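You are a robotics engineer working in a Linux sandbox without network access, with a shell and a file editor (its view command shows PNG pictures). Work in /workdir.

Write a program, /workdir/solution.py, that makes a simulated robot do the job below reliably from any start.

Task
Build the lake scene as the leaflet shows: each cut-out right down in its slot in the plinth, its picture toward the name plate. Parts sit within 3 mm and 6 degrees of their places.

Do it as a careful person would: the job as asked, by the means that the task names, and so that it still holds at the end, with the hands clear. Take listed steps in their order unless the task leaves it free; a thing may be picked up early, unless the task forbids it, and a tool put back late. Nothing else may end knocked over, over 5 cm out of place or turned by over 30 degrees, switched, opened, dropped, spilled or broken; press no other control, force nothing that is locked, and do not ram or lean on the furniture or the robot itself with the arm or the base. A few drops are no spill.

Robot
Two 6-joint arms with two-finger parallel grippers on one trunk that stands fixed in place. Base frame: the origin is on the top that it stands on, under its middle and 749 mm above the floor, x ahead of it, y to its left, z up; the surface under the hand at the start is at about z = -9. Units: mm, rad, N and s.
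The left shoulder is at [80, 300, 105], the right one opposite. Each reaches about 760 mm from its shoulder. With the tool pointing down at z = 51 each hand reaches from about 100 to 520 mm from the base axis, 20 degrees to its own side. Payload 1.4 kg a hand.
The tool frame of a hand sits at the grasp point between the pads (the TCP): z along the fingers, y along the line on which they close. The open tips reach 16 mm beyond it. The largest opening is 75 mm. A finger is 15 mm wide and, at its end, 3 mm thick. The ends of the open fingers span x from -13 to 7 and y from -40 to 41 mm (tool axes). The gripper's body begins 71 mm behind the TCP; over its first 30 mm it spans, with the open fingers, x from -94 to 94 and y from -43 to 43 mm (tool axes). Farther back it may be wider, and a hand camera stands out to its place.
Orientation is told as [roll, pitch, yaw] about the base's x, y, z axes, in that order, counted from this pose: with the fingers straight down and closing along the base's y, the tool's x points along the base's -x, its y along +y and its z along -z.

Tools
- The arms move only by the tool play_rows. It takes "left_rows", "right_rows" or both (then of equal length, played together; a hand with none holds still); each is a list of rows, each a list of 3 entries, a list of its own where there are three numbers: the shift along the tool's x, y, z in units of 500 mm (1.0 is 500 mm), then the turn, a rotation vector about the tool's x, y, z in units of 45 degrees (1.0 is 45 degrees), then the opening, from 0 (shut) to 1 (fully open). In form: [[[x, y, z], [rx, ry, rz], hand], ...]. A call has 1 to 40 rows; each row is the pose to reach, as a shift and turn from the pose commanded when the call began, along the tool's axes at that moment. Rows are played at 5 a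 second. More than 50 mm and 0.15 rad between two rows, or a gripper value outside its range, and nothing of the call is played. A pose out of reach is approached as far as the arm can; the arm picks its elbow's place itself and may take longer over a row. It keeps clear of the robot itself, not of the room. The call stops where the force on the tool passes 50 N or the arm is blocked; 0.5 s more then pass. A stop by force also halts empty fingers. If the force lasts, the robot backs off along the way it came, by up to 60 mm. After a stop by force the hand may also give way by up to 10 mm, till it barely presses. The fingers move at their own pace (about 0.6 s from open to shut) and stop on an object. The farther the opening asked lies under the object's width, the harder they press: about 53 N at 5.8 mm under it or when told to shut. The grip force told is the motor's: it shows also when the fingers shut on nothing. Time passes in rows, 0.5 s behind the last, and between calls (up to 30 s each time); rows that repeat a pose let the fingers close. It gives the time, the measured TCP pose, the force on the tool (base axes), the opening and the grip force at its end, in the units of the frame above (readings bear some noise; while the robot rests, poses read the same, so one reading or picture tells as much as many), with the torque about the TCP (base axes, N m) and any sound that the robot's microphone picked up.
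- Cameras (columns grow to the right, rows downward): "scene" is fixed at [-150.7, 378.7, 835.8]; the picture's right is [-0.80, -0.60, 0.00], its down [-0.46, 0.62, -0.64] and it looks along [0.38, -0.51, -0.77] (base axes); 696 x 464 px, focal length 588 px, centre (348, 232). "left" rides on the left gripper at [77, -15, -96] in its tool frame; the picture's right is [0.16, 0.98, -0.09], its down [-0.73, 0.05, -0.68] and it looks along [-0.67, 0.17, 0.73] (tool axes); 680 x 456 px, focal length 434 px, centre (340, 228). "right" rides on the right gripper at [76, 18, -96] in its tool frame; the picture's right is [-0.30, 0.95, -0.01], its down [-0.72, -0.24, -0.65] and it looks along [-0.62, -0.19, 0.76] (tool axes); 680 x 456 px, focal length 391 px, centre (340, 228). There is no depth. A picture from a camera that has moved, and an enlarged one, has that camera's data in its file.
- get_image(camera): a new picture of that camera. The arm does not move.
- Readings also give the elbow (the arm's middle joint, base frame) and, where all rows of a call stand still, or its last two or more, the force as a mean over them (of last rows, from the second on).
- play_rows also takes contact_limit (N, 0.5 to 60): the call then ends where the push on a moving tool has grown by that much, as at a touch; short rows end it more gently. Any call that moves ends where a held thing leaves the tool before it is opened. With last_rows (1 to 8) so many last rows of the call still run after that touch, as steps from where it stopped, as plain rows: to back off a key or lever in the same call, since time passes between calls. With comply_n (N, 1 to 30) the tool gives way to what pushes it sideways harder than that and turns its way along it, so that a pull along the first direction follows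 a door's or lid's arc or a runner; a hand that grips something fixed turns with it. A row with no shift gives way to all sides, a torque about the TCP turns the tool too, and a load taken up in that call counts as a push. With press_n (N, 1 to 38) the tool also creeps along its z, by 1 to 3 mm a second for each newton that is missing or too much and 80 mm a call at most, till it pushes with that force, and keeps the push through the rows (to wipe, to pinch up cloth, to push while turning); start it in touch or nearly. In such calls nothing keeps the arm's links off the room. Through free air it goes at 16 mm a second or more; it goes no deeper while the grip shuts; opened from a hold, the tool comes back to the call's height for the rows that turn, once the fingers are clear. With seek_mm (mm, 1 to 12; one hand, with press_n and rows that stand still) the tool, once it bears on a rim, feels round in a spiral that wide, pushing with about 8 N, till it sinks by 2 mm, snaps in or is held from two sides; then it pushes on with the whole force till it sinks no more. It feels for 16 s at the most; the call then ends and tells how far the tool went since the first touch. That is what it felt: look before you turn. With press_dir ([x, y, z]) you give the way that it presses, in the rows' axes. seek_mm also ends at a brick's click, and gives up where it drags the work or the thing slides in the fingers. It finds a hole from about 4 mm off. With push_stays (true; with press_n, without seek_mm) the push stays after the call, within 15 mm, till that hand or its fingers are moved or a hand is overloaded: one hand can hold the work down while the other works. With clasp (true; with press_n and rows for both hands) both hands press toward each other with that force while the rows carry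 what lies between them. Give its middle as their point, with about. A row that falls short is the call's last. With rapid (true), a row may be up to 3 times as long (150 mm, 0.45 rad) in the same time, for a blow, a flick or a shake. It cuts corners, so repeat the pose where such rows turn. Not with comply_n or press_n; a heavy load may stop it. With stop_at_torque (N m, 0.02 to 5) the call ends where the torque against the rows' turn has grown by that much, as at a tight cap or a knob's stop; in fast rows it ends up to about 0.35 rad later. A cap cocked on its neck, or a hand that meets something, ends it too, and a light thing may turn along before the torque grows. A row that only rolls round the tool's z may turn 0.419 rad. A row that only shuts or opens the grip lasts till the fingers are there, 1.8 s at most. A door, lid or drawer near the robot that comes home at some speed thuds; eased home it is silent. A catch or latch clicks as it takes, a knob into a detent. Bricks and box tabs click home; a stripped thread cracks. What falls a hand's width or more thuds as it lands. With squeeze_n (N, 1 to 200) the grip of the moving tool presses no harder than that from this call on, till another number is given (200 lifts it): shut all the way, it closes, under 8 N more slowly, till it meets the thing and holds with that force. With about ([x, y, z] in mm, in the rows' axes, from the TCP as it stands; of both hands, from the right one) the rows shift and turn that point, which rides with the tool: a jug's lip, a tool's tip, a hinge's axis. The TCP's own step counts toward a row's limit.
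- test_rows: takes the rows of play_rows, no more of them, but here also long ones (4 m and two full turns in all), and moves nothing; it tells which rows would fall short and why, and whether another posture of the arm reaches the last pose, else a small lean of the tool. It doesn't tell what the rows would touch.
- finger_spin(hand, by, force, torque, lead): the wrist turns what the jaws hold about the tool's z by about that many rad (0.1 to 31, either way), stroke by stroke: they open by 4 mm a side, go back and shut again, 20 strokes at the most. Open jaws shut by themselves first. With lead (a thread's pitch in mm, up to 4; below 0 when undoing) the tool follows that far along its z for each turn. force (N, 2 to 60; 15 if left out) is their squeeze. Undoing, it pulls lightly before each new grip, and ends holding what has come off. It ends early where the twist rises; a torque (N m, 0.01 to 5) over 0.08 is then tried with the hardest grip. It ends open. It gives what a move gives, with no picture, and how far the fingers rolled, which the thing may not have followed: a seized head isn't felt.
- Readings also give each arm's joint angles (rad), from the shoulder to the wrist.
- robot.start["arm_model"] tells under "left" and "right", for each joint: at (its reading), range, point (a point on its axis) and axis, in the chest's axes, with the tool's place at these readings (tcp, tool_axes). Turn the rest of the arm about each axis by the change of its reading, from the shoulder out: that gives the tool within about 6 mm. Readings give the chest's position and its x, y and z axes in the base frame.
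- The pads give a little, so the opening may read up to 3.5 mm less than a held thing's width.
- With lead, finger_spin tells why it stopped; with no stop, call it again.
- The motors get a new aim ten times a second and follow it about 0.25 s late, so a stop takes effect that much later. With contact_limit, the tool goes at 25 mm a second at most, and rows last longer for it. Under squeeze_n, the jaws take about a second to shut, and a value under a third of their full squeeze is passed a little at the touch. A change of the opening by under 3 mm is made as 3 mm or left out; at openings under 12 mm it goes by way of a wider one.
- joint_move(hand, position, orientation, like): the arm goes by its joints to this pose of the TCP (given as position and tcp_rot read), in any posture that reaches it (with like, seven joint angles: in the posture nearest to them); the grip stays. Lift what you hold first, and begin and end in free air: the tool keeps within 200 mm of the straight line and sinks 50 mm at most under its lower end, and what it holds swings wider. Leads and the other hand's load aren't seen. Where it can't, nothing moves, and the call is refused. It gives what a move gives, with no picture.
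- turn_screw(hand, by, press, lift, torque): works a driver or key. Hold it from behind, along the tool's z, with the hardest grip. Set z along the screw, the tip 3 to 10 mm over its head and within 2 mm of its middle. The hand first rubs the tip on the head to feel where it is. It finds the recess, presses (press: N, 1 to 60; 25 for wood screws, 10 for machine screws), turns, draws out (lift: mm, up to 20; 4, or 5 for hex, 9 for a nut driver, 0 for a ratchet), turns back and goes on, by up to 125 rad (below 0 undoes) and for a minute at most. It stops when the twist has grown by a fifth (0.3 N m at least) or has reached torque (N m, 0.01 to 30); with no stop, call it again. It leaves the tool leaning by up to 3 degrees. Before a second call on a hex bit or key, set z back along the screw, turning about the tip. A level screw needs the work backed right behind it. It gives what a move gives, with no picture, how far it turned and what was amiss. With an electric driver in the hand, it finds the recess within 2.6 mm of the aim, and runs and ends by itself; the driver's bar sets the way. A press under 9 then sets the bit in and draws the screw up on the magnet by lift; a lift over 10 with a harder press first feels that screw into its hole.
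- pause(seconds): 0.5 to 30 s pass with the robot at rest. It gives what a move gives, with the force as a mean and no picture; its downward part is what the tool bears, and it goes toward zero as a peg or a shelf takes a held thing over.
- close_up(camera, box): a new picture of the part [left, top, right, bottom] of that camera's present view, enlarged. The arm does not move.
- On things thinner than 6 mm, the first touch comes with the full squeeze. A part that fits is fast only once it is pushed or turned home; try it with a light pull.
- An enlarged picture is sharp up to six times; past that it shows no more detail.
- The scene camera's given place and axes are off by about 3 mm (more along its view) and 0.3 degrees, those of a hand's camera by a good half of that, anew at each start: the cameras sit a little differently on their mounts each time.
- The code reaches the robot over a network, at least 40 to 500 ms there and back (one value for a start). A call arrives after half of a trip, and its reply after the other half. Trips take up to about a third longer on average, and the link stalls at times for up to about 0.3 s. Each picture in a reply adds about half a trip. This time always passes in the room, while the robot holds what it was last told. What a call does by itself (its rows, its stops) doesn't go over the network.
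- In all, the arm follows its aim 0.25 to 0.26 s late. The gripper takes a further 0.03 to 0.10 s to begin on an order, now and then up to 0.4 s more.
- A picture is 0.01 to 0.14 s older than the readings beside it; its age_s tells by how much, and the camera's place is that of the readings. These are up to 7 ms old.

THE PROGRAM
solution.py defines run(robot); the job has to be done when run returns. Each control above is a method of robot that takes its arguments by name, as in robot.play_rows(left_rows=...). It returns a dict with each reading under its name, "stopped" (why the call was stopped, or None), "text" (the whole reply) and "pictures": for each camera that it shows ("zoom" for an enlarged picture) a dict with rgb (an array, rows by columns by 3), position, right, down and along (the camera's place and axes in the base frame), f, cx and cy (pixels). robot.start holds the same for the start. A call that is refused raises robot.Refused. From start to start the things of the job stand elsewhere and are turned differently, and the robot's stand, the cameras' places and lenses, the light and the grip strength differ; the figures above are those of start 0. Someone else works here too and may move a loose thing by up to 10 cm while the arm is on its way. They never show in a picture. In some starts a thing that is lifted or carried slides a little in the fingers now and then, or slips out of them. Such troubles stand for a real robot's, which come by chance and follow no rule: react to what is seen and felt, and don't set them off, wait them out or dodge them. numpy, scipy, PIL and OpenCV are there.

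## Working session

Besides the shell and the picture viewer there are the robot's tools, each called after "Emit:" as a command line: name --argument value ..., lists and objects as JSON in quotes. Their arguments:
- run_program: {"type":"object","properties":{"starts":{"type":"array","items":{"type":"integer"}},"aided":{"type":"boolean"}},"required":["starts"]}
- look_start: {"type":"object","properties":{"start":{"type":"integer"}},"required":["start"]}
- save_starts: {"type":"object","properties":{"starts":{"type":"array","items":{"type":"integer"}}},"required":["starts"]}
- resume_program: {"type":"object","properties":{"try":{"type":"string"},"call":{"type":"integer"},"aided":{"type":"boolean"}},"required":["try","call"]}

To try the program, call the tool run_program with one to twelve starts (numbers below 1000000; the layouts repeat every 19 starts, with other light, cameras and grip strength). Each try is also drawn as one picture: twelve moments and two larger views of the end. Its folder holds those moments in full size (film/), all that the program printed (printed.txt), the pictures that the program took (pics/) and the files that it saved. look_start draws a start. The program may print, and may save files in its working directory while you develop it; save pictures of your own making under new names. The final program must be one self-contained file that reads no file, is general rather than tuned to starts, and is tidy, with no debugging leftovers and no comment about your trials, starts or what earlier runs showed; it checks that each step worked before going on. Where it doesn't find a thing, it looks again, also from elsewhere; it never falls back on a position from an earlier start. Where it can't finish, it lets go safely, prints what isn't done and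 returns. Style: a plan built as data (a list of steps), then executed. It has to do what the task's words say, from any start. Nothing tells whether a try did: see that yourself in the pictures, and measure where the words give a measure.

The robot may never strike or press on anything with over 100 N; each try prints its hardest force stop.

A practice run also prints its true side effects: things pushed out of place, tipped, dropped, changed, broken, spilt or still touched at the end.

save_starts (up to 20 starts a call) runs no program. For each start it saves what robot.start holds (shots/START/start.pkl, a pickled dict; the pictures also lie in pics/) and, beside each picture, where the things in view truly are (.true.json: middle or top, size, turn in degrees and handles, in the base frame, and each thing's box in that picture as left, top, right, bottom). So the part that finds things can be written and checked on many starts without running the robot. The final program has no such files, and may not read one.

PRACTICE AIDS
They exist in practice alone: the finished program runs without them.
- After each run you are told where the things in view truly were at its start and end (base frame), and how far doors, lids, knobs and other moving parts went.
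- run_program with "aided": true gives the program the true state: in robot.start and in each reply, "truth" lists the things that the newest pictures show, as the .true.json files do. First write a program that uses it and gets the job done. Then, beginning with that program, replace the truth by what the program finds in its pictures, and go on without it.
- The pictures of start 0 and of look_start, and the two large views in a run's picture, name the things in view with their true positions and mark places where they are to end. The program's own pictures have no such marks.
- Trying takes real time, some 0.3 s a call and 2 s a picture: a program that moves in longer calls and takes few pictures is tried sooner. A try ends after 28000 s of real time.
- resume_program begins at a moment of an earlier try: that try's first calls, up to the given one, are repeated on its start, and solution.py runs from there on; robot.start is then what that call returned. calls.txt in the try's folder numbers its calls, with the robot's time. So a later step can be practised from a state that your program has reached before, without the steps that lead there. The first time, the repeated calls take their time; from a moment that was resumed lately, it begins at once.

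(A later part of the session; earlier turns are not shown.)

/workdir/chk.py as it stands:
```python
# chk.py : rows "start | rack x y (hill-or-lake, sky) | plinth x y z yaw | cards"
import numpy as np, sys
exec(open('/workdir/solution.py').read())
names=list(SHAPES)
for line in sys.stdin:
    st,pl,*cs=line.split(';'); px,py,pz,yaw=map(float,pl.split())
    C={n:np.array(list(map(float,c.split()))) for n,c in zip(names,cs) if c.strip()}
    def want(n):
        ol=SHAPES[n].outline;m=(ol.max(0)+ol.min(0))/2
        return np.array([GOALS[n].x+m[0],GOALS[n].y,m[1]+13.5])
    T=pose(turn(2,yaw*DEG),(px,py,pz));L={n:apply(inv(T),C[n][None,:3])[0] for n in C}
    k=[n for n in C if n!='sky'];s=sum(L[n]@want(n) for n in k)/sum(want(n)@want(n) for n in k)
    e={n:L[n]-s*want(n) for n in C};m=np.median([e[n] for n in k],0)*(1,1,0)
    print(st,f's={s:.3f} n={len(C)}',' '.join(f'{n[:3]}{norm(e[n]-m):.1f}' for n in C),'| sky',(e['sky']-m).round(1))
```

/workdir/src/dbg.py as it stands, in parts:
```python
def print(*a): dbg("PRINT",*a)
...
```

Emit:
run_program --starts '[109,110,111,112,113,114,115,116,117,118,119,120]' --aided false

```text
start 109: the program ran to its end; ended at 667 s after 380 calls; force stops 0; side effects: none; picture: runs/026_start109/film.png
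truly, at the start (base frame, mm): slotted plinth middle [313.0, -43.0, 19.0], turned -92.0 degrees; sky cut-out middle [384.0, -246.0, 71.0], turned -89.0 degrees; mountain cut-out middle [337.0, -247.0, 56.0], turned 91.0 degrees; hill cut-out middle [375.0, 195.0, 40.0], turned 91.0 degrees; maple cut-out middle [332.0, 149.0, 60.0], turned -89.0 degrees; lake cut-out middle [285.0, 193.0, 28.0], turned 91.0 degrees; boat cut-out middle [246.0, -206.0, 45.0], turned 91.0 degrees; swan cut-out middle [239.0, 236.0, 35.0], turned -89.0 degrees; reed cut-out middle [293.0, -295.0, 35.0], turned 91.0 degrees; tent cut-out middle [240.0, 150.0, 31.0], turned 91.0 degrees; mat cleaner bottle middle [503.0, 191.0, 68.0], turned 51.0 degrees; lake scene leaflet middle [570.0, -119.0, 133.0], turned -84.0 degrees; gold mist bottle middle [261.0, -494.0, 68.0], turned 135.0 degrees; lake scene work board middle [311.0, -27.0, 9.0], turned -89.0 degrees
truly, at the end (base frame, mm): slotted plinth middle [314.0, -43.0, 19.0], turned -92.0 degrees; sky cut-out middle [373.0, -45.0, 82.0], turned -92.0 degrees; mountain cut-out middle [351.0, -45.0, 67.0], turned -92.0 degrees; hill cut-out middle [333.0, -44.0, 51.0], turned -92.0 degrees; maple cut-out middle [315.0, 11.0, 71.0], turned -92.0 degrees; pine cut-out middle [311.0, -104.0, 67.0], turned -92.0 degrees; lake cut-out middle [294.0, -43.0, 39.0], turned -92.0 degrees; boat cut-out middle [275.0, -23.0, 56.0], turned -92.0 degrees; swan cut-out middle [273.0, -67.0, 47.0], turned -92.0 degrees; reed cut-out middle [256.0, 17.0, 46.0], turned -91.0 degrees; tent cut-out middle [252.0, -97.0, 42.0], turned -92.0 degrees; gold mist bottle middle [261.0, -494.0, 68.0], turned 135.0 degrees; label middle [115.0, -720.0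, 74.0], turned -89.0 degrees; label feeder middle [163.0, -719.0, 36.0], turned -89.0 degrees
The lake scene is built.

start 110: the program ran to its end; ended at 557 s after 363 calls; force stops 0; side effects: none; picture: runs/026_start110/film.png
truly, at the start (base frame, mm): slotted plinth middle [265.0, -23.0, 16.0], turned 2.0 degrees; sky cut-out middle [359.0, -255.0, 68.0], turned -95.0 degrees; mountain cut-out middle [393.0, 186.0, 53.0], turned -95.0 degrees; hill cut-out middle [312.0, -251.0, 37.0], turned -95.0 degrees; maple cut-out middle [346.0, 144.0, 57.0], turned -95.0 degrees; pine cut-out middle [352.0, 236.0, 52.0], turned 85.0 degrees; lake cut-out middle [303.0, 193.0, 24.0], turned 85.0 degrees; boat cut-out middle [225.0, -202.0, 41.0], turned 85.0 degrees; swan cut-out middle [261.0, 240.0, 32.0], turned -95.0 degrees; reed cut-out middle [263.0, -294.0, 32.0], turned 85.0 degrees; tent cut-out middle [254.0, 155.0, 27.0], turned 85.0 degrees; mat cleaner bottle middle [354.0, 376.0, 64.0], turned 112.0 degrees; glue bottle middle [394.0, -523.0, 82.0], turned -171.0 degrees; lake scene leaflet middle [545.0, -99.0, 128.0], turned -101.0 degrees; brush pot middle [229.0, 453.0, 42.0], turned 150.0 degrees; lake scene work board middle [307.0, -29.0, 6.0], turned -95.0 degrees
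truly, at the end (base frame, mm): slotted plinth middle [265.0, -23.0, 16.0], turned 1.0 degrees; sky cut-out middle [263.0, 36.0, 79.0], turned 1.0 degrees; mountain cut-out middle [264.0, 16.0, 64.0], turned 2.0 degrees; hill cut-out middle [264.0, -3.0, 48.0], turned 1.0 degrees; maple cut-out middle [210.0, -25.0, 68.0], turned 1.0 degrees; pine cut-out middle [325.0, -22.0, 64.0], turned 1.0 degrees; lake cut-out middle [265.0, -43.0, 36.0], turned 1.0 degrees; boat cut-out middle [247.0, -63.0, 53.0], turned 1.0 degrees; swan cut-out middle [292.0, -62.0, 43.0], turned 1.0 degrees; reed cut-out middle [208.0, -84.0, 43.0], turned 1.0 degrees; tent cut-out middle [323.0, -81.0, 39.0], turned 1.0 degrees; brush pot middle [229.0, 453.0, 42.0], turned 150.0 degrees; glue bottle middle [394.0, -523.0, 82.0], turned -171.0 degrees; mat cleaner bottle middle [354.0, 376.0, 64.0], turned 112.0 degrees
The lake scene is built.

start 111: the program ran to its end; ended at 613 s after 426 calls; force stops 0; side effects: none; picture: runs/026_start111/film.png
truly, at the start (base frame, mm): slotted plinth middle [273.0, -158.0, 16.0], turned -97.0 degrees; sky cut-out middle [332.0, -387.0, 70.0], turned -96.0 degrees; mountain cut-out middle [283.0, -382.0, 54.0], turned 84.0 degrees; hill cut-out middle [378.0, 78.0, 37.0], turned 84.0 degrees; maple cut-out middle [327.0, 35.0, 59.0], turned -96.0 degrees; pine cut-out middle [336.0, 132.0, 54.0], turned 84.0 degrees; lake cut-out middle [283.0, 88.0, 24.0], turned 84.0 degrees; boat cut-out middle [193.0, -327.0, 43.0], turned 84.0 degrees; swan cut-out middle [241.0, 138.0, 32.0], turned -96.0 degrees; reed cut-out middle [231.0, -426.0, 33.0], turned 84.0 degrees; tent cut-out middle [231.0, 48.0, 28.0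], turned 84.0 degrees; mat cleaner bottle middle [532.0, 254.0, 63.0], turned 19.0 degrees; brush pot middle [87.0, -624.0, 41.0], turned 61.0 degrees; label feeder middle [54.0, -817.0, 31.0], turned -96.0 degrees; label middle [7.0, -812.0, 69.0], turned -96.0 degrees; lake scene leaflet middle [537.0, -284.0, 132.0], turned -99.0 degrees
truly, at the end (base frame, mm): slotted plinth middle [273.0, -158.0, 16.0], turned -97.0 degrees; sky cut-out middle [335.0, -165.0, 82.0], turned -97.0 degrees; mountain cut-out middle [314.0, -163.0, 66.0], turned -97.0 degrees; hill cut-out middle [294.0, -160.0, 49.0], turned -97.0 degrees; maple cut-out middle [280.0, -101.0, 71.0], turned -97.0 degrees; pine cut-out middle [265.0, -221.0, 66.0], turned -97.0 degrees; lake cut-out middle [253.0, -156.0, 36.0], turned -97.0 degrees; boat cut-out middle [234.0, -133.0, 54.0], turned -97.0 degrees; swan cut-out middle [228.0, -180.0, 45.0], turned -97.0 degrees; reed cut-out middle [218.0, -90.0, 44.0], turned -97.0 degrees; tent cut-out middle [204.0, -210.0, 40.0], turned -97.0 degrees; brush pot middle [87.0, -624.0, 41.0], turned 61.0 degrees; label middle [7.0, -812.0, 69.0], turned -96.0 degrees; label feeder middle [54.0, -817.0, 31.0], turned -96.0 degrees
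The lake scene is built.

start 112: the program ran to its end; ended at 537 s after 351 calls; force stops 0; side effects: none; picture: runs/026_start112/film.png
truly, at the start (base frame, mm): slotted plinth middle [284.0, -36.0, 16.0], turned 130.0 degrees; sky cut-out middle [351.0, -282.0, 71.0], turned -93.0 degrees; mountain cut-out middle [375.0, 186.0, 55.0], turned -93.0 degrees; hill cut-out middle [301.0, -279.0, 38.0], turned -93.0 degrees; maple cut-out middle [327.0, 141.0, 60.0], turned -93.0 degrees; pine cut-out middle [330.0, 239.0, 55.0], turned 87.0 degrees; lake cut-out middle [280.0, 192.0, 25.0], turned 87.0 degrees; swan cut-out middle [235.0, 240.0, 33.0], turned -93.0 degrees; reed cut-out middle [251.0, -326.0, 33.0], turned 87.0 degrees; tent cut-out middle [229.0, 150.0, 28.0], turned 87.0 degrees; glue bottle middle [353.0, -485.0, 81.0], turned 6.0 degrees; lake scene work board middle [291.0, -44.0, 6.0], turned -93.0 degrees; lake scene leaflet middle [555.0, 14.0, 120.0], turned -89.0 degrees
truly, at the end (base frame, mm): slotted plinth middle [284.0, -35.0, 16.0], turned 130.0 degrees; sky cut-out middle [236.0, -75.0, 83.0], turned 130.0 degrees; mountain cut-out middle [252.0, -62.0, 67.0], turned 130.0 degrees; hill cut-out middle [268.0, -48.0, 50.0], turned 130.0 degrees; maple cut-out middle [321.0, -80.0, 72.0], turned 130.0 degrees; pine cut-out middle [243.0, 14.0, 67.0], turned 130.0 degrees; glue bottle middle [353.0, -485.0, 81.0], turned 6.0 degrees; label middle [46.0, -721.0, 69.0], turned -93.0 degrees; label feeder middle [94.0, -724.0, 31.0], turned -93.0 degrees
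The lake scene is built.

start 113: the program ran to its end; ended at 701 s after 364 calls; force stops 0; side effects: none; picture: runs/026_start113/film.png
truly, at the start (base frame, mm): slotted plinth middle [287.0, -48.0, 16.0], turned 172.0 degrees; sky cut-out middle [381.0, -269.0, 70.0], turned -88.0 degrees; mountain cut-out middle [332.0, -271.0, 54.0], turned 92.0 degrees; hill cut-out middle [361.0, 191.0, 38.0], turned 92.0 degrees; maple cut-out middle [318.0, 142.0, 59.0], turned -88.0 degrees; pine cut-out middle [312.0, 238.0, 54.0], turned 92.0 degrees; lake cut-out middle [267.0, 187.0, 25.0], turned 92.0 degrees; boat cut-out middle [236.0, -230.0, 42.0], turned 92.0 degrees; swan cut-out middle [219.0, 231.0, 32.0], turned -88.0 degrees; reed cut-out middle [287.0, -321.0, 33.0], turned 92.0 degrees; tent cut-out middle [222.0, 141.0, 28.0], turned 92.0 degrees; brush pot middle [534.0, -452.0, 42.0], turned 63.0 degrees; lake scene leaflet middle [541.0, -95.0, 117.0], turned -92.0 degrees; glue bottle middle [224.0, -532.0, 82.0], turned 40.0 degrees; lake scene work board middle [300.0, -42.0, 6.0], turned -88.0 degrees
truly, at the end (base frame, mm): slotted plinth middle [287.0, -48.0, 16.0], turned 172.0 degrees; sky cut-out middle [278.0, -109.0, 82.0], turned 172.0 degrees; mountain cut-out middle [281.0, -88.0, 66.0], turned 172.0 degrees; hill cut-out middle [284.0, -68.0, 49.0], turned 172.0 degrees; maple cut-out middle [344.0, -56.0, 70.0], turned 172.0 degrees; pine cut-out middle [225.0, -39.0, 66.0], turned 172.0 degrees; lake cut-out middle [290.0, -27.0, 36.0], turned 172.0 degrees; swan cut-out middle [266.0, -3.0, 44.0], turned 172.0 degrees; reed cut-out middle [355.0, 5.0, 44.0], turned 172.0 degrees; tent cut-out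 middle [238.0, 21.0, 40.0], turned 172.0 degrees; glue bottle middle [224.0, -532.0, 82.0], turned 40.0 degrees; label middle [119.0, -739.0, 69.0], turned -88.0 degrees; label feeder middle [167.0, -737.0, 32.0], turned -88.0 degrees; brush pot middle [534.0, -452.0, 42.0], turned 63.0 degrees
The lake scene is built.

start 114: the program ran to its end; ended at 682 s after 393 calls; force stops 0; side effects: none; picture: runs/026_start114/film.png
truly, at the start (base frame, mm): slotted plinth middle [229.0, -66.0, 12.0], turned -27.0 degrees; sky cut-out middle [351.0, -268.0, 63.0], turned -85.0 degrees; mountain cut-out middle [305.0, -272.0, 49.0], turned 95.0 degrees; hill cut-out middle [309.0, 167.0, 33.0], turned 95.0 degrees; maple cut-out middle [270.0, 119.0, 53.0], turned -85.0 degrees; pine cut-out middle [260.0, 210.0, 48.0], turned 95.0 degrees; lake cut-out middle [220.0, 159.0, 20.0], turned 95.0 degrees; boat cut-out middle [212.0, -239.0, 37.0], turned 95.0 degrees; swan cut-out middle [171.0, 198.0, 28.0], turned -85.0 degrees; reed cut-out middle [265.0, -323.0, 28.0], turned 95.0 degrees; tent cut-out middle [179.0, 113.0, 23.0], turned 95.0 degrees; lake scene leaflet middle [535.0, -71.0, 121.0], turned -78.0 degrees; lake scene work board middle [262.0, -57.0, 2.0], turned -85.0 degrees
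truly, at the end (base frame, mm): slotted plinth middle [229.0, -66.0, 12.0], turned -27.0 degrees; sky cut-out middle [257.0, -14.0, 75.0], turned -27.0 degrees; mountain cut-out middle [248.0, -32.0, 60.0], turned -27.0 degrees; hill cut-out middle [239.0, -49.0, 44.0], turned -27.0 degrees; maple cut-out middle [182.0, -41.0, 64.0], turned -27.0 degrees; pine cut-out middle [282.0, -93.0, 60.0], turned -27.0 degrees; lake cut-out middle [221.0, -83.0, 32.0], turned -27.0 degrees; boat cut-out middle [195.0, -92.0, 49.0], turned -27.0 degrees; swan cut-out middle [234.0, -113.0, 39.0], turned -28.0 degrees; reed cut-out middle [151.0, -91.0, 39.0], turned -27.0 degrees; tent cut-out middle [252.0, -144.0, 35.0], turned -27.0 degrees; label feeder middle [168.0, -758.0, 29.0], turned -85.0 degrees
The lake scene is built.

start 115: the program ran to its end; ended at 536 s after 333 calls; force stops 0; side effects: none; picture: runs/026_start115/film.png
truly, at the start (base frame, mm): slotted plinth middle [297.0, 17.0, 18.0], turned -95.0 degrees; sky cut-out middle [366.0, -218.0, 70.0], turned -91.0 degrees; mountain cut-out middle [318.0, -218.0, 55.0], turned 89.0 degrees; hill cut-out middle [372.0, 229.0, 38.0], turned 89.0 degrees; maple cut-out middle [327.0, 184.0, 59.0], turned -91.0 degrees; pine cut-out middle [327.0, 277.0, 54.0], turned 89.0 degrees; lake cut-out middle [281.0, 230.0, 26.0], turned 89.0 degrees; boat cut-out middle [228.0, -173.0, 43.0], turned 89.0 degrees; swan cut-out middle [236.0, 275.0, 33.0], turned -91.0 degrees; reed cut-out middle [272.0, -264.0, 34.0], turned 89.0 degrees; gold mist bottle middle [307.0, -457.0, 66.0], turned 40.0 degrees; lake scene leaflet middle [548.0, 57.0, 119.0], turned -97.0 degrees; lake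 scene work board middle [300.0, 6.0, 8.0], turned -91.0 degrees
truly, at the end (base frame, mm): slotted plinth middle [297.0, 17.0, 18.0], turned -95.0 degrees; sky cut-out middle [357.0, 12.0, 81.0], turned -95.0 degrees; mountain cut-out middle [337.0, 13.0, 66.0], turned -95.0 degrees; hill cut-out middle [317.0, 15.0, 50.0], turned -95.0 degrees; maple cut-out middle [302.0, 72.0, 70.0], turned -95.0 degrees; pine cut-out middle [292.0, -44.0, 66.0], turned -95.0 degrees; lake cut-out middle [277.0, 19.0, 37.0], turned -95.0 degrees; boat cut-out middle [259.0, 40.0, 55.0], turned -95.0 degrees; reed cut-out middle [243.0, 81.0, 45.0], turned -95.0 degrees; gold mist bottle middle [307.0, -457.0, 66.0], turned 40.0 degrees; label middle [80.0, -680.0, 72.0], turned -91.0 degrees; label feeder middle [128.0, -681.0, 34.0], turned -91.0 degrees
The lake scene is built.

start 116: the program ran to its end; ended at 742 s after 443 calls; force stops 0; side effects: none; picture: runs/026_start116/film.png
truly, at the start (base frame, mm): slotted plinth middle [328.0, -79.0, 15.0], turned 89.0 degrees; sky cut-out middle [413.0, -300.0, 69.0], turned -86.0 degrees; mountain cut-out middle [364.0, -303.0, 54.0], turned 94.0 degrees; hill cut-out middle [379.0, 166.0, 37.0], turned 94.0 degrees; maple cut-out middle [337.0, 116.0, 58.0], turned -86.0 degrees; pine cut-out middle [328.0, 213.0, 53.0], turned 94.0 degrees; lake cut-out middle [284.0, 160.0, 24.0], turned 94.0 degrees; boat cut-out middle [265.0, -265.0, 42.0], turned 94.0 degrees; swan cut-out middle [233.0, 202.0, 31.0], turned -86.0 degrees; reed cut-out middle [319.0, -356.0, 32.0], turned 94.0 degrees; tent cut-out middle [240.0, 112.0, 27.0], turned 94.0 degrees; lake scene work board middle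 [324.0, -72.0, 4.0], turned -86.0 degrees; lake scene leaflet middle [596.0, -91.0, 124.0], turned -77.0 degrees; mat cleaner bottle middle [631.0, 259.0, 62.0], turned -17.0 degrees
truly, at the end (base frame, mm): slotted plinth middle [328.0, -79.0, 15.0], turned 89.0 degrees; sky cut-out middle [266.0, -78.0, 81.0], turned 89.0 degrees; mountain cut-out middle [287.0, -79.0, 65.0], turned 89.0 degrees; hill cut-out middle [308.0, -78.0, 49.0], turned 89.0 degrees; maple cut-out middle [327.0, -137.0, 70.0], turned 89.0 degrees; pine cut-out middle [329.0, -15.0, 65.0], turned 89.0 degrees; lake cut-out middle [349.0, -80.0, 35.0], turned 89.0 degrees; boat cut-out middle [369.0, -100.0, 54.0], turned 89.0 degrees; swan cut-out middle [371.0, -53.0, 44.0], turned 89.0 degrees; reed cut-out middle [390.0, -141.0, 44.0], turned 89.0 degrees; label middle [164.0, -774.0, 68.0], turned -86.0 degrees; label feeder middle [212.0, -771.0, 30.0], turned -86.0 degrees
The lake scene is built.

start 117: the program ran to its end; ended at 689 s after 424 calls; force stops 0; side effects: none; picture: runs/026_start117/film.png
truly, at the start (base frame, mm): slotted plinth middle [307.0, -112.0, 16.0], turned -91.0 degrees; sky cut-out middle [403.0, -324.0, 68.0], turned -83.0 degrees; mountain cut-out middle [348.0, 118.0, 53.0], turned -83.0 degrees; hill cut-out middle [356.0, -329.0, 37.0], turned -83.0 degrees; maple cut-out middle [309.0, 68.0, 57.0], turned -83.0 degrees; lake cut-out middle [257.0, 107.0, 24.0], turned 97.0 degrees; boat cut-out middle [260.0, -298.0, 42.0], turned 97.0 degrees; swan cut-out middle [207.0, 145.0, 32.0], turned -83.0 degrees; reed cut-out middle [316.0, -382.0, 32.0], turned 97.0 degrees; tent cut-out middle [217.0, 59.0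, 27.0], turned 97.0 degrees; lake scene work board middle [306.0, -111.0, 6.0], turned -83.0 degrees; lake scene leaflet middle [557.0, -45.0, 125.0], turned -93.0 degrees
truly, at the end (base frame, mm): slotted plinth middle [307.0, -112.0, 16.0], turned -91.0 degrees; sky cut-out middle [367.0, -113.0, 79.0], turned -92.0 degrees; mountain cut-out middle [345.0, -113.0, 64.0], turned -91.0 degrees; hill cut-out middle [327.0, -112.0, 48.0], turned -92.0 degrees; maple cut-out middle [308.0, -56.0, 68.0], turned -91.0 degrees; pine cut-out middle [306.0, -173.0, 64.0], turned -91.0 degrees; lake cut-out middle [287.0, -111.0, 36.0], turned -91.0 degrees; boat cut-out middle [268.0, -92.0, 53.0], turned -91.0 degrees; swan cut-out middle [267.0, -136.0, 43.0], turned -91.0 degrees; reed cut-out middle [249.0, -52.0, 43.0], turned -91.0 degrees; tent cut-out middle [246.0, -167.0, 39.0], turned -91.0 degrees; label middle [183.0, -821.0, 70.0], turned -83.0 degrees; label feeder middle [231.0, -815.0, 32.0], turned -83.0 degrees
The lake scene is built.

start 118: the program ran to its end; ended at 627 s after 375 calls; force stops 0; side effects: none; picture: runs/026_start118/film.png
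truly, at the start (base frame, mm): slotted plinth middle [240.0, -26.0, 20.0], turned -50.0 degrees; sky cut-out middle [336.0, -291.0, 75.0], turned -97.0 degrees; mountain cut-out middle [287.0, -285.0, 59.0], turned 83.0 degrees; hill cut-out middle [390.0, 175.0, 42.0], turned 83.0 degrees; maple cut-out middle [338.0, 133.0, 63.0], turned -97.0 degrees; pine cut-out middle [348.0, 230.0, 58.0], turned 84.0 degrees; lake cut-out middle [294.0, 186.0, 28.0], turned 83.0 degrees; boat cut-out middle [197.0, -230.0, 47.0], turned 83.0 degrees; swan cut-out middle [252.0, 238.0, 36.0], turned -97.0 degrees; reed cut-out middle [234.0, -329.0, 37.0], turned 83.0 degrees; tent cut-out middle [242.0, 147.0, 32.0], turned 83.0 degrees; brush pot middle [564.0, 357.0, 45.0], turned -95.0 degrees; lake scene work board middle [291.0, -50.0, 9.0], turned -97.0 degrees; lake scene leaflet middle [558.0, 2.0, 136.0], turned -103.0 degrees
truly, at the end (base frame, mm): slotted plinth middle [241.0, -26.0, 20.0], turned -49.0 degrees; sky cut-out middle [289.0, 15.0, 87.0], turned -49.0 degrees; mountain cut-out middle [274.0, 3.0, 71.0], turned -49.0 degrees; hill cut-out middle [257.0, -12.0, 53.0], turned -49.0 degrees; maple cut-out middle [204.0, 19.0, 75.0], turned -49.0 degrees; lake cut-out middle [225.0, -39.0, 40.0], turned -49.0 degrees; boat cut-out middle [196.0, -38.0, 59.0], turned -49.0 degrees; swan cut-out middle [227.0, -74.0, 49.0], turned -49.0 degrees; reed cut-out middle [153.0, -20.0, 49.0], turned -49.0 degrees; tent cut-out middle [233.0, -112.0, 44.0], turned -49.0 degrees; label feeder middle [52.0, -716.0, 35.0], turned -97.0 degrees
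The lake scene is built.

start 119: the program ran to its end; ended at 587 s after 366 calls; force stops 0; side effects: none; picture: runs/026_start119/film.png
truly, at the start (base frame, mm): slotted plinth middle [271.0, -109.0, 17.0], turned 171.0 degrees; sky cut-out middle [368.0, -327.0, 72.0], turned -95.0 degrees; mountain cut-out middle [410.0, 140.0, 56.0], turned -95.0 degrees; hill cut-out middle [319.0, -323.0, 39.0], turned -95.0 degrees; maple cut-out middle [359.0, 96.0, 60.0], turned -95.0 degrees; pine cut-out middle [366.0, 193.0, 55.0], turned 85.0 degrees; lake cut-out middle [314.0, 149.0, 26.0], turned 85.0 degrees; swan cut-out middle [271.0, 199.0, 34.0], turned -95.0 degrees; reed cut-out middle [266.0, -368.0, 34.0], turned 85.0 degrees; tent cut-out middle [262.0, 108.0, 29.0], turned 85.0 degrees; lake scene work board middle [316.0, -87.0, 6.0], turned -95.0 degrees; lake scene leaflet middle [586.0, -81.0, 136.0], turned -100.0 degrees
truly, at the end (base frame, mm): slotted plinth middle [270.0, -109.0, 17.0], turned 171.0 degrees; sky cut-out middle [260.0, -171.0, 84.0], turned 171.0 degrees; mountain cut-out middle [264.0, -149.0, 68.0], turned 171.0 degrees; hill cut-out middle [267.0, -130.0, 51.0], turned 170.0 degrees; maple cut-out middle [328.0, -118.0, 72.0], turned 170.0 degrees; pine cut-out middle [207.0, -99.0, 68.0], turned 171.0 degrees; lake cut-out middle [274.0, -89.0, 38.0], turned 171.0 degrees; boat cut-out middle [297.0, -71.0, 56.0], turned 170.0 degrees; swan cut-out middle [250.0, -63.0, 46.0], turned 170.0 degrees; reed cut-out middle [342.0, -57.0, 46.0], turned 171.0 degrees; tent cut-out middle [222.0, -38.0, 41.0], turned 171.0 degrees; label feeder middle [95.0, -760.0, 32.0], turned -95.0 degrees
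The lake scene is built.

start 120: the program ran to its end; ended at 966 s after 530 calls; force stops 0; side effects: none; picture: runs/026_start120/film.png
truly, at the start (base frame, mm): slotted plinth middle [323.0, 46.0, 21.0], turned -104.0 degrees; sky cut-out middle [367.0, -184.0, 73.0], turned -96.0 degrees; mountain cut-out middle [320.0, -178.0, 58.0], turned 84.0 degrees; hill cut-out middle [415.0, 261.0, 42.0], turned 84.0 degrees; maple cut-out middle [366.0, 221.0, 62.0], turned -96.0 degrees; pine cut-out middle [375.0, 314.0, 58.0], turned 84.0 degrees; lake cut-out middle [324.0, 271.0, 29.0], turned 84.0 degrees; boat cut-out middle [234.0, -126.0, 47.0], turned 84.0 degrees; swan cut-out middle [283.0, 320.0, 37.0], turned -96.0 degrees; reed cut-out middle [269.0, -221.0, 37.0], turned 84.0 degrees; tent cut-out middle [274.0, 234.0, 32.0], turned 84.0 degrees; lake scene leaflet middle [597.0, 114.0, 137.0], turned -100.0 degrees; mat cleaner bottle middle [277.0, 525.0, 69.0], turned 154.0 degrees; lake scene work board middle [322.0, 46.0, 11.0], turned -96.0 degrees; gold mist bottle middle [153.0, 500.0, 69.0], turned 153.0 degrees
truly, at the end (base frame, mm): slotted plinth middle [322.0, 45.0, 21.0], turned -104.0 degrees; sky cut-out middle [380.0, 32.0, 85.0], turned -104.0 degrees; mountain cut-out middle [361.0, 36.0, 69.0], turned -104.0 degrees; hill cut-out middle [342.0, 40.0, 53.0], turned -104.0 degrees; maple cut-out middle [336.0, 99.0, 74.0], turned -104.0 degrees; pine cut-out middle [308.0, -14.0, 69.0], turned -103.0 degrees; lake cut-out middle [303.0, 51.0, 41.0], turned -104.0 degrees; boat cut-out middle [288.0, 74.0, 58.0], turned -104.0 degrees; swan cut-out middle [278.0, 30.0, 49.0], turned -104.0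 degrees; reed cut-out middle [279.0, 117.0, 48.0], turned -104.0 degrees; mat cleaner bottle middle [277.0, 525.0, 69.0], turned 154.0 degrees
The lake scene is built.
```

```bash
cd /workdir && cp solution.py solution_v2_final.txt && python3 chk.py <<'E'
109;314 -43 19 -92;373 -45 82;351 -45 67;333 -44 51;315 11 71;311 -104 67;294 -43 39;275 -23 56;273 -67 47;256 17 46;252 -97 42
110;265 -23 16 1.2;263 36 79;264 16 64;264 -3 48;210 -25 68;325 -22 64;265 -43 36;247 -63 53;292 -62 43;208 -84 43;323 -81 39
111;273 -158 16 -97;335 -165 82;314 -163 66;294 -160 49;280 -101 71;265 -221 66;253 -156 36;234 -133 54;228 -180 45;218 -90 44;204 -210 40
112;284 -35 16 130;236 -75 83;252 -62 67;268 -48 50;321 -80 72;243 14 67
113;287 -48 16 172;278 -109 82;281 -88 66;284 -68 49;344 -56 70;225 -39 66;290 -27 36;;266 -3 44;355 5 44;238 21 40
114;229 -66 12 -27;257 -14 75;248 -32 60;239 -49 44;182 -41 64;282 -93 60;221 -83 32;195 -92 49;234 -113 39;151 -91 39;252 -144 35
115;297 17 18 -95;357 12 81;337 13 66;317 15 50;302 72 70;292 -44 66;277 19 37;259 40 55;;243 81 45
116;328 -79 15 89;266 -78 81;287 -79 65;308 -78 49;327 -137 70;329 -15 65;349 -80 35;369 -100 54;371 -53 44;390 -141 44
117;307 -112 16 -91.2;367 -113 79;345 -113 64;327 -112 48;308 -56 68;306 -173 64;287 -111 36;268 -92 53;267 -136 43;249 -52 43;246 -167 39
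118;241 -26 20 -49;289 15 87;274 3 71;257 -12 53;204 19 75;;225 -39 40;196 -38 59;227 -74 49;153 -20 49;233 -112 44
119;270 -109 17 170.6;260 -171 84;264 -149 68;267 -130 51;328 -118 72;207 -99 68;274 -89 38;297 -71 56;250 -63 46;342 -57 46;222 -38 41
120;322 45 21 -103.8;380 32 85;361 36 69;342 40 53;336 99 74;308 -14 69;303 51 41;288 74 58;278 30 49;279 117 48
E
python3 - <<'E'
import glob,cv2,numpy as np
rows=[]
for s in (112,113,115,116,118,120):
    f=sorted(glob.glob(f'/workdir/runs/026_start{s}/pics/*.png'));n=[int(x.split('/')[-1][:3]) for x in f]
    # the check views after the last placement: first picture after the last long gap followed by four short ones
    k=[i for i in range(1,len(n)-4) if n[i]-n[i-1]>=9 and all(n[j+1]-n[j]<=3 for j in range(i,i+4))][-1]
    print(s,[x.split('/')[-1] for x in f[k:k+3]],len(f)-k)
    rows.append(cv2.putText(np.clip(cv2.resize(cv2.imread(f[k+(s in(118,))]),(560,376))*1.35,0,255).astype(np.uint8),str(s),(5,365),0,.8,(0,255,255),2))
cv2.imwrite('/workdir/pics/m1.png',np.vstack([np.hstack(rows[:3]),np.hstack(rows[3:])]))
E
```

```text
109 s=0.940 n=10 sky1.0 mou1.6 hil0.4 map0.6 pin0.3 lak0.8 boa0.7 swa1.0 ree0.5 ten0.8 | sky [-0.8  0.7  0. ]
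110 s=0.941 n=10 sky1.1 mou0.6 hil1.1 map0.6 pin0.5 lak0.9 boa0.3 swa0.7 ree0.7 ten0.6 | sky [-1.1 -0.  -0.1]
111 s=0.987 n=10 sky1.1 mou0.6 hil1.3 map0.4 pin0.4 lak0.9 boa0.6 swa0.9 ree1.2 ten0.7 | sky [-1.1  0.4 -0.1]
112 s=0.999 n=5 sky0.4 mou0.3 hil0.3 map1.0 pin0.1 | sky [ 0.  -0.4  0. ]
113 s=0.976 n=9 sky0.8 mou0.3 hil0.2 map0.5 pin0.2 lak0.5 swa0.8 ree1.3 ten0.8 | sky [0.2 0.5 0.6]
114 s=0.931 n=10 sky1.0 mou1.1 hil0.7 map1.3 pin0.8 lak0.9 boa0.8 swa0.7 ree0.9 ten0.9 | sky [0.7 0.2 0.6]
115 s=0.944 n=8 sky0.8 mou0.4 hil0.1 map0.3 pin0.6 lak1.0 boa0.7 ree0.4 | sky [-0.6  0.5 -0.3]
116 s=0.990 n=9 sky0.5 mou1.1 hil0.7 map0.4 pin0.9 lak1.1 boa0.8 swa0.8 ree1.2 | sky [-0.4  0.1 -0.3]
117 s=0.942 n=10 sky0.6 mou1.7 hil0.5 map0.7 pin0.8 lak0.8 boa0.3 swa0.4 ree0.6 ten0.7 | sky [-0.3  0.6 -0.1]
118 s=0.997 n=9 sky0.5 mou1.8 hil0.8 map1.3 lak1.0 boa0.3 swa0.7 ree0.4 ten0.1 | sky [0.5 0.  0.2]
119 s=0.995 n=10 sky0.4 mou1.4 hil0.6 map0.5 pin0.6 lak0.9 boa0.2 swa0.9 ree0.3 ten0.7 | sky [-0.2  0.2  0.3]
120 s=0.947 n=9 sky1.4 mou0.6 hil0.3 map0.6 pin0.4 lak1.3 boa0.9 swa0.7 ree0.5 | sky [-1.  -0.8  0.6]
112 ['370_left.png', '372_left.png', '374_left.png'] 10
113 ['378_left.png', '380_left.png', '382_left.png'] 12
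115 ['366_left.png', '368_left.png', '370_left.png'] 5
116 ['448_left.png', '450_left.png', '453_left.png'] 13
118 ['393_left.png', '396_left.png', '398_left.png'] 12
120 ['471_left.png', '474_left.png', '476_left.png'] 34
```

View /workdir/pics/m1.png

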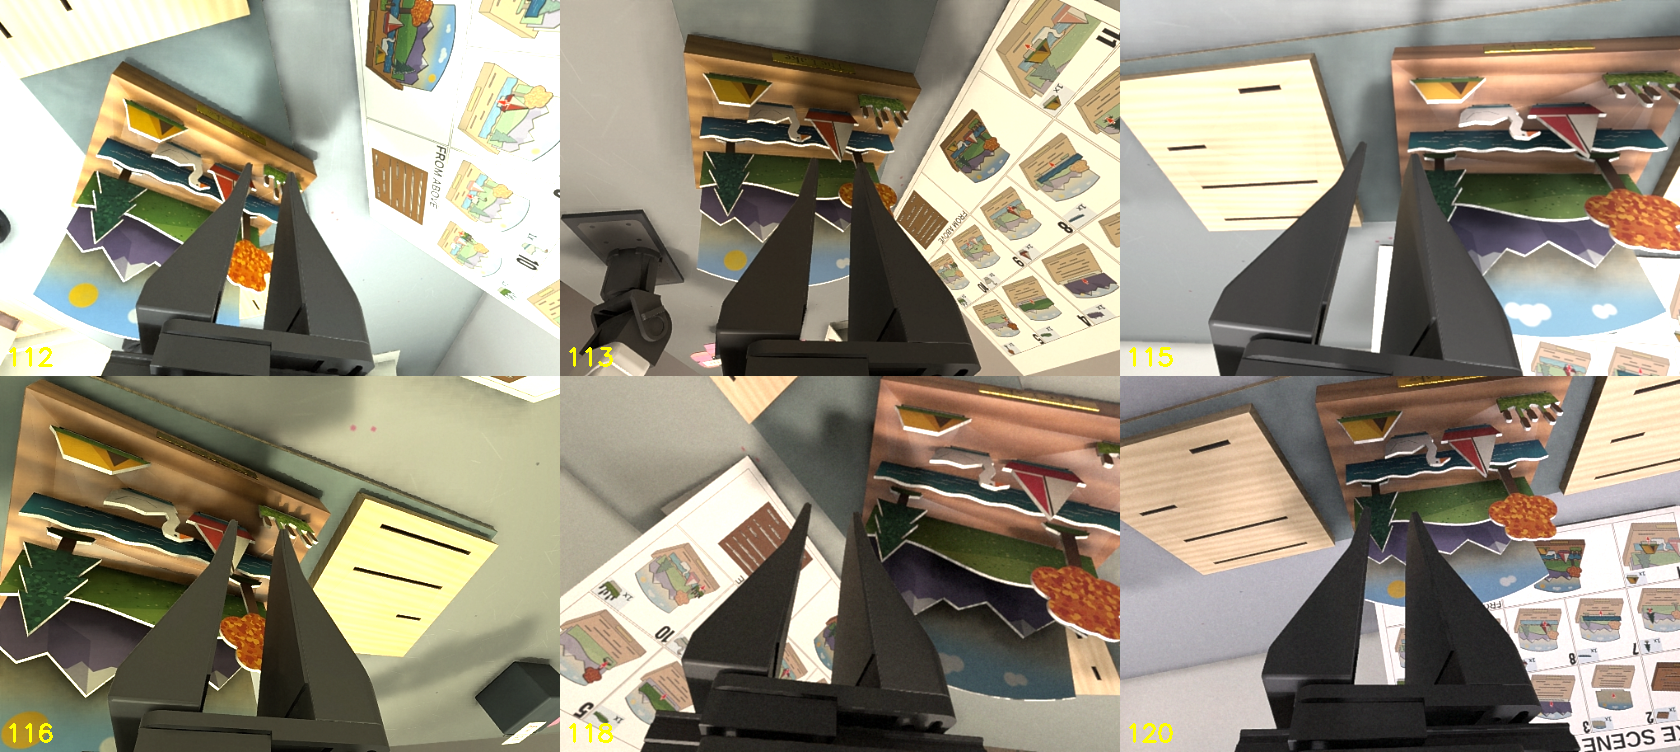

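```bash
cd /workdir && cmp solution.py runs/026_start120/solution.py && echo same && grep -nE "truth|dbg|pickle|open\(|imwrite|INJECT" solution.py; grep -nE "^(import|from) " solution.py; tail -22 solution.py
```

```text
same
2:import itertools
3:from contextlib import suppress
4:from dataclasses import dataclass
6:import cv2
7:import numpy as np
8:from scipy.spatial.transform import Rotation


PLAN = ([("raise_hands",), ("find_fingers", "left"), ("find_fingers", "right"),
         ("find_plinth",), ("get_bearings",), ("read_racks",)]
        + [("put", card) for card in SHAPES]
        + [("straighten", card) for card in ("pine", "maple", "mountain", "sky")]
        + [("withdraw",)])
RETREAT = [("let_go",), ("back_off",), ("withdraw",)]


def run(robot):
    builder = Builder(robot)
    for number, step in enumerate(PLAN):
        try:
            builder.carry_out(*step)
        except Unfinished as reason:
            print("Stopped, as %s. Not done: %s." % (reason, ", ".join(map(" ".join, PLAN[number:-1]))))
            for way_out in RETREAT if builder.hand else ():
                with suppress(Unfinished):
                    builder.carry_out(*way_out)
            return
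    print("The lake scene is built.")
```

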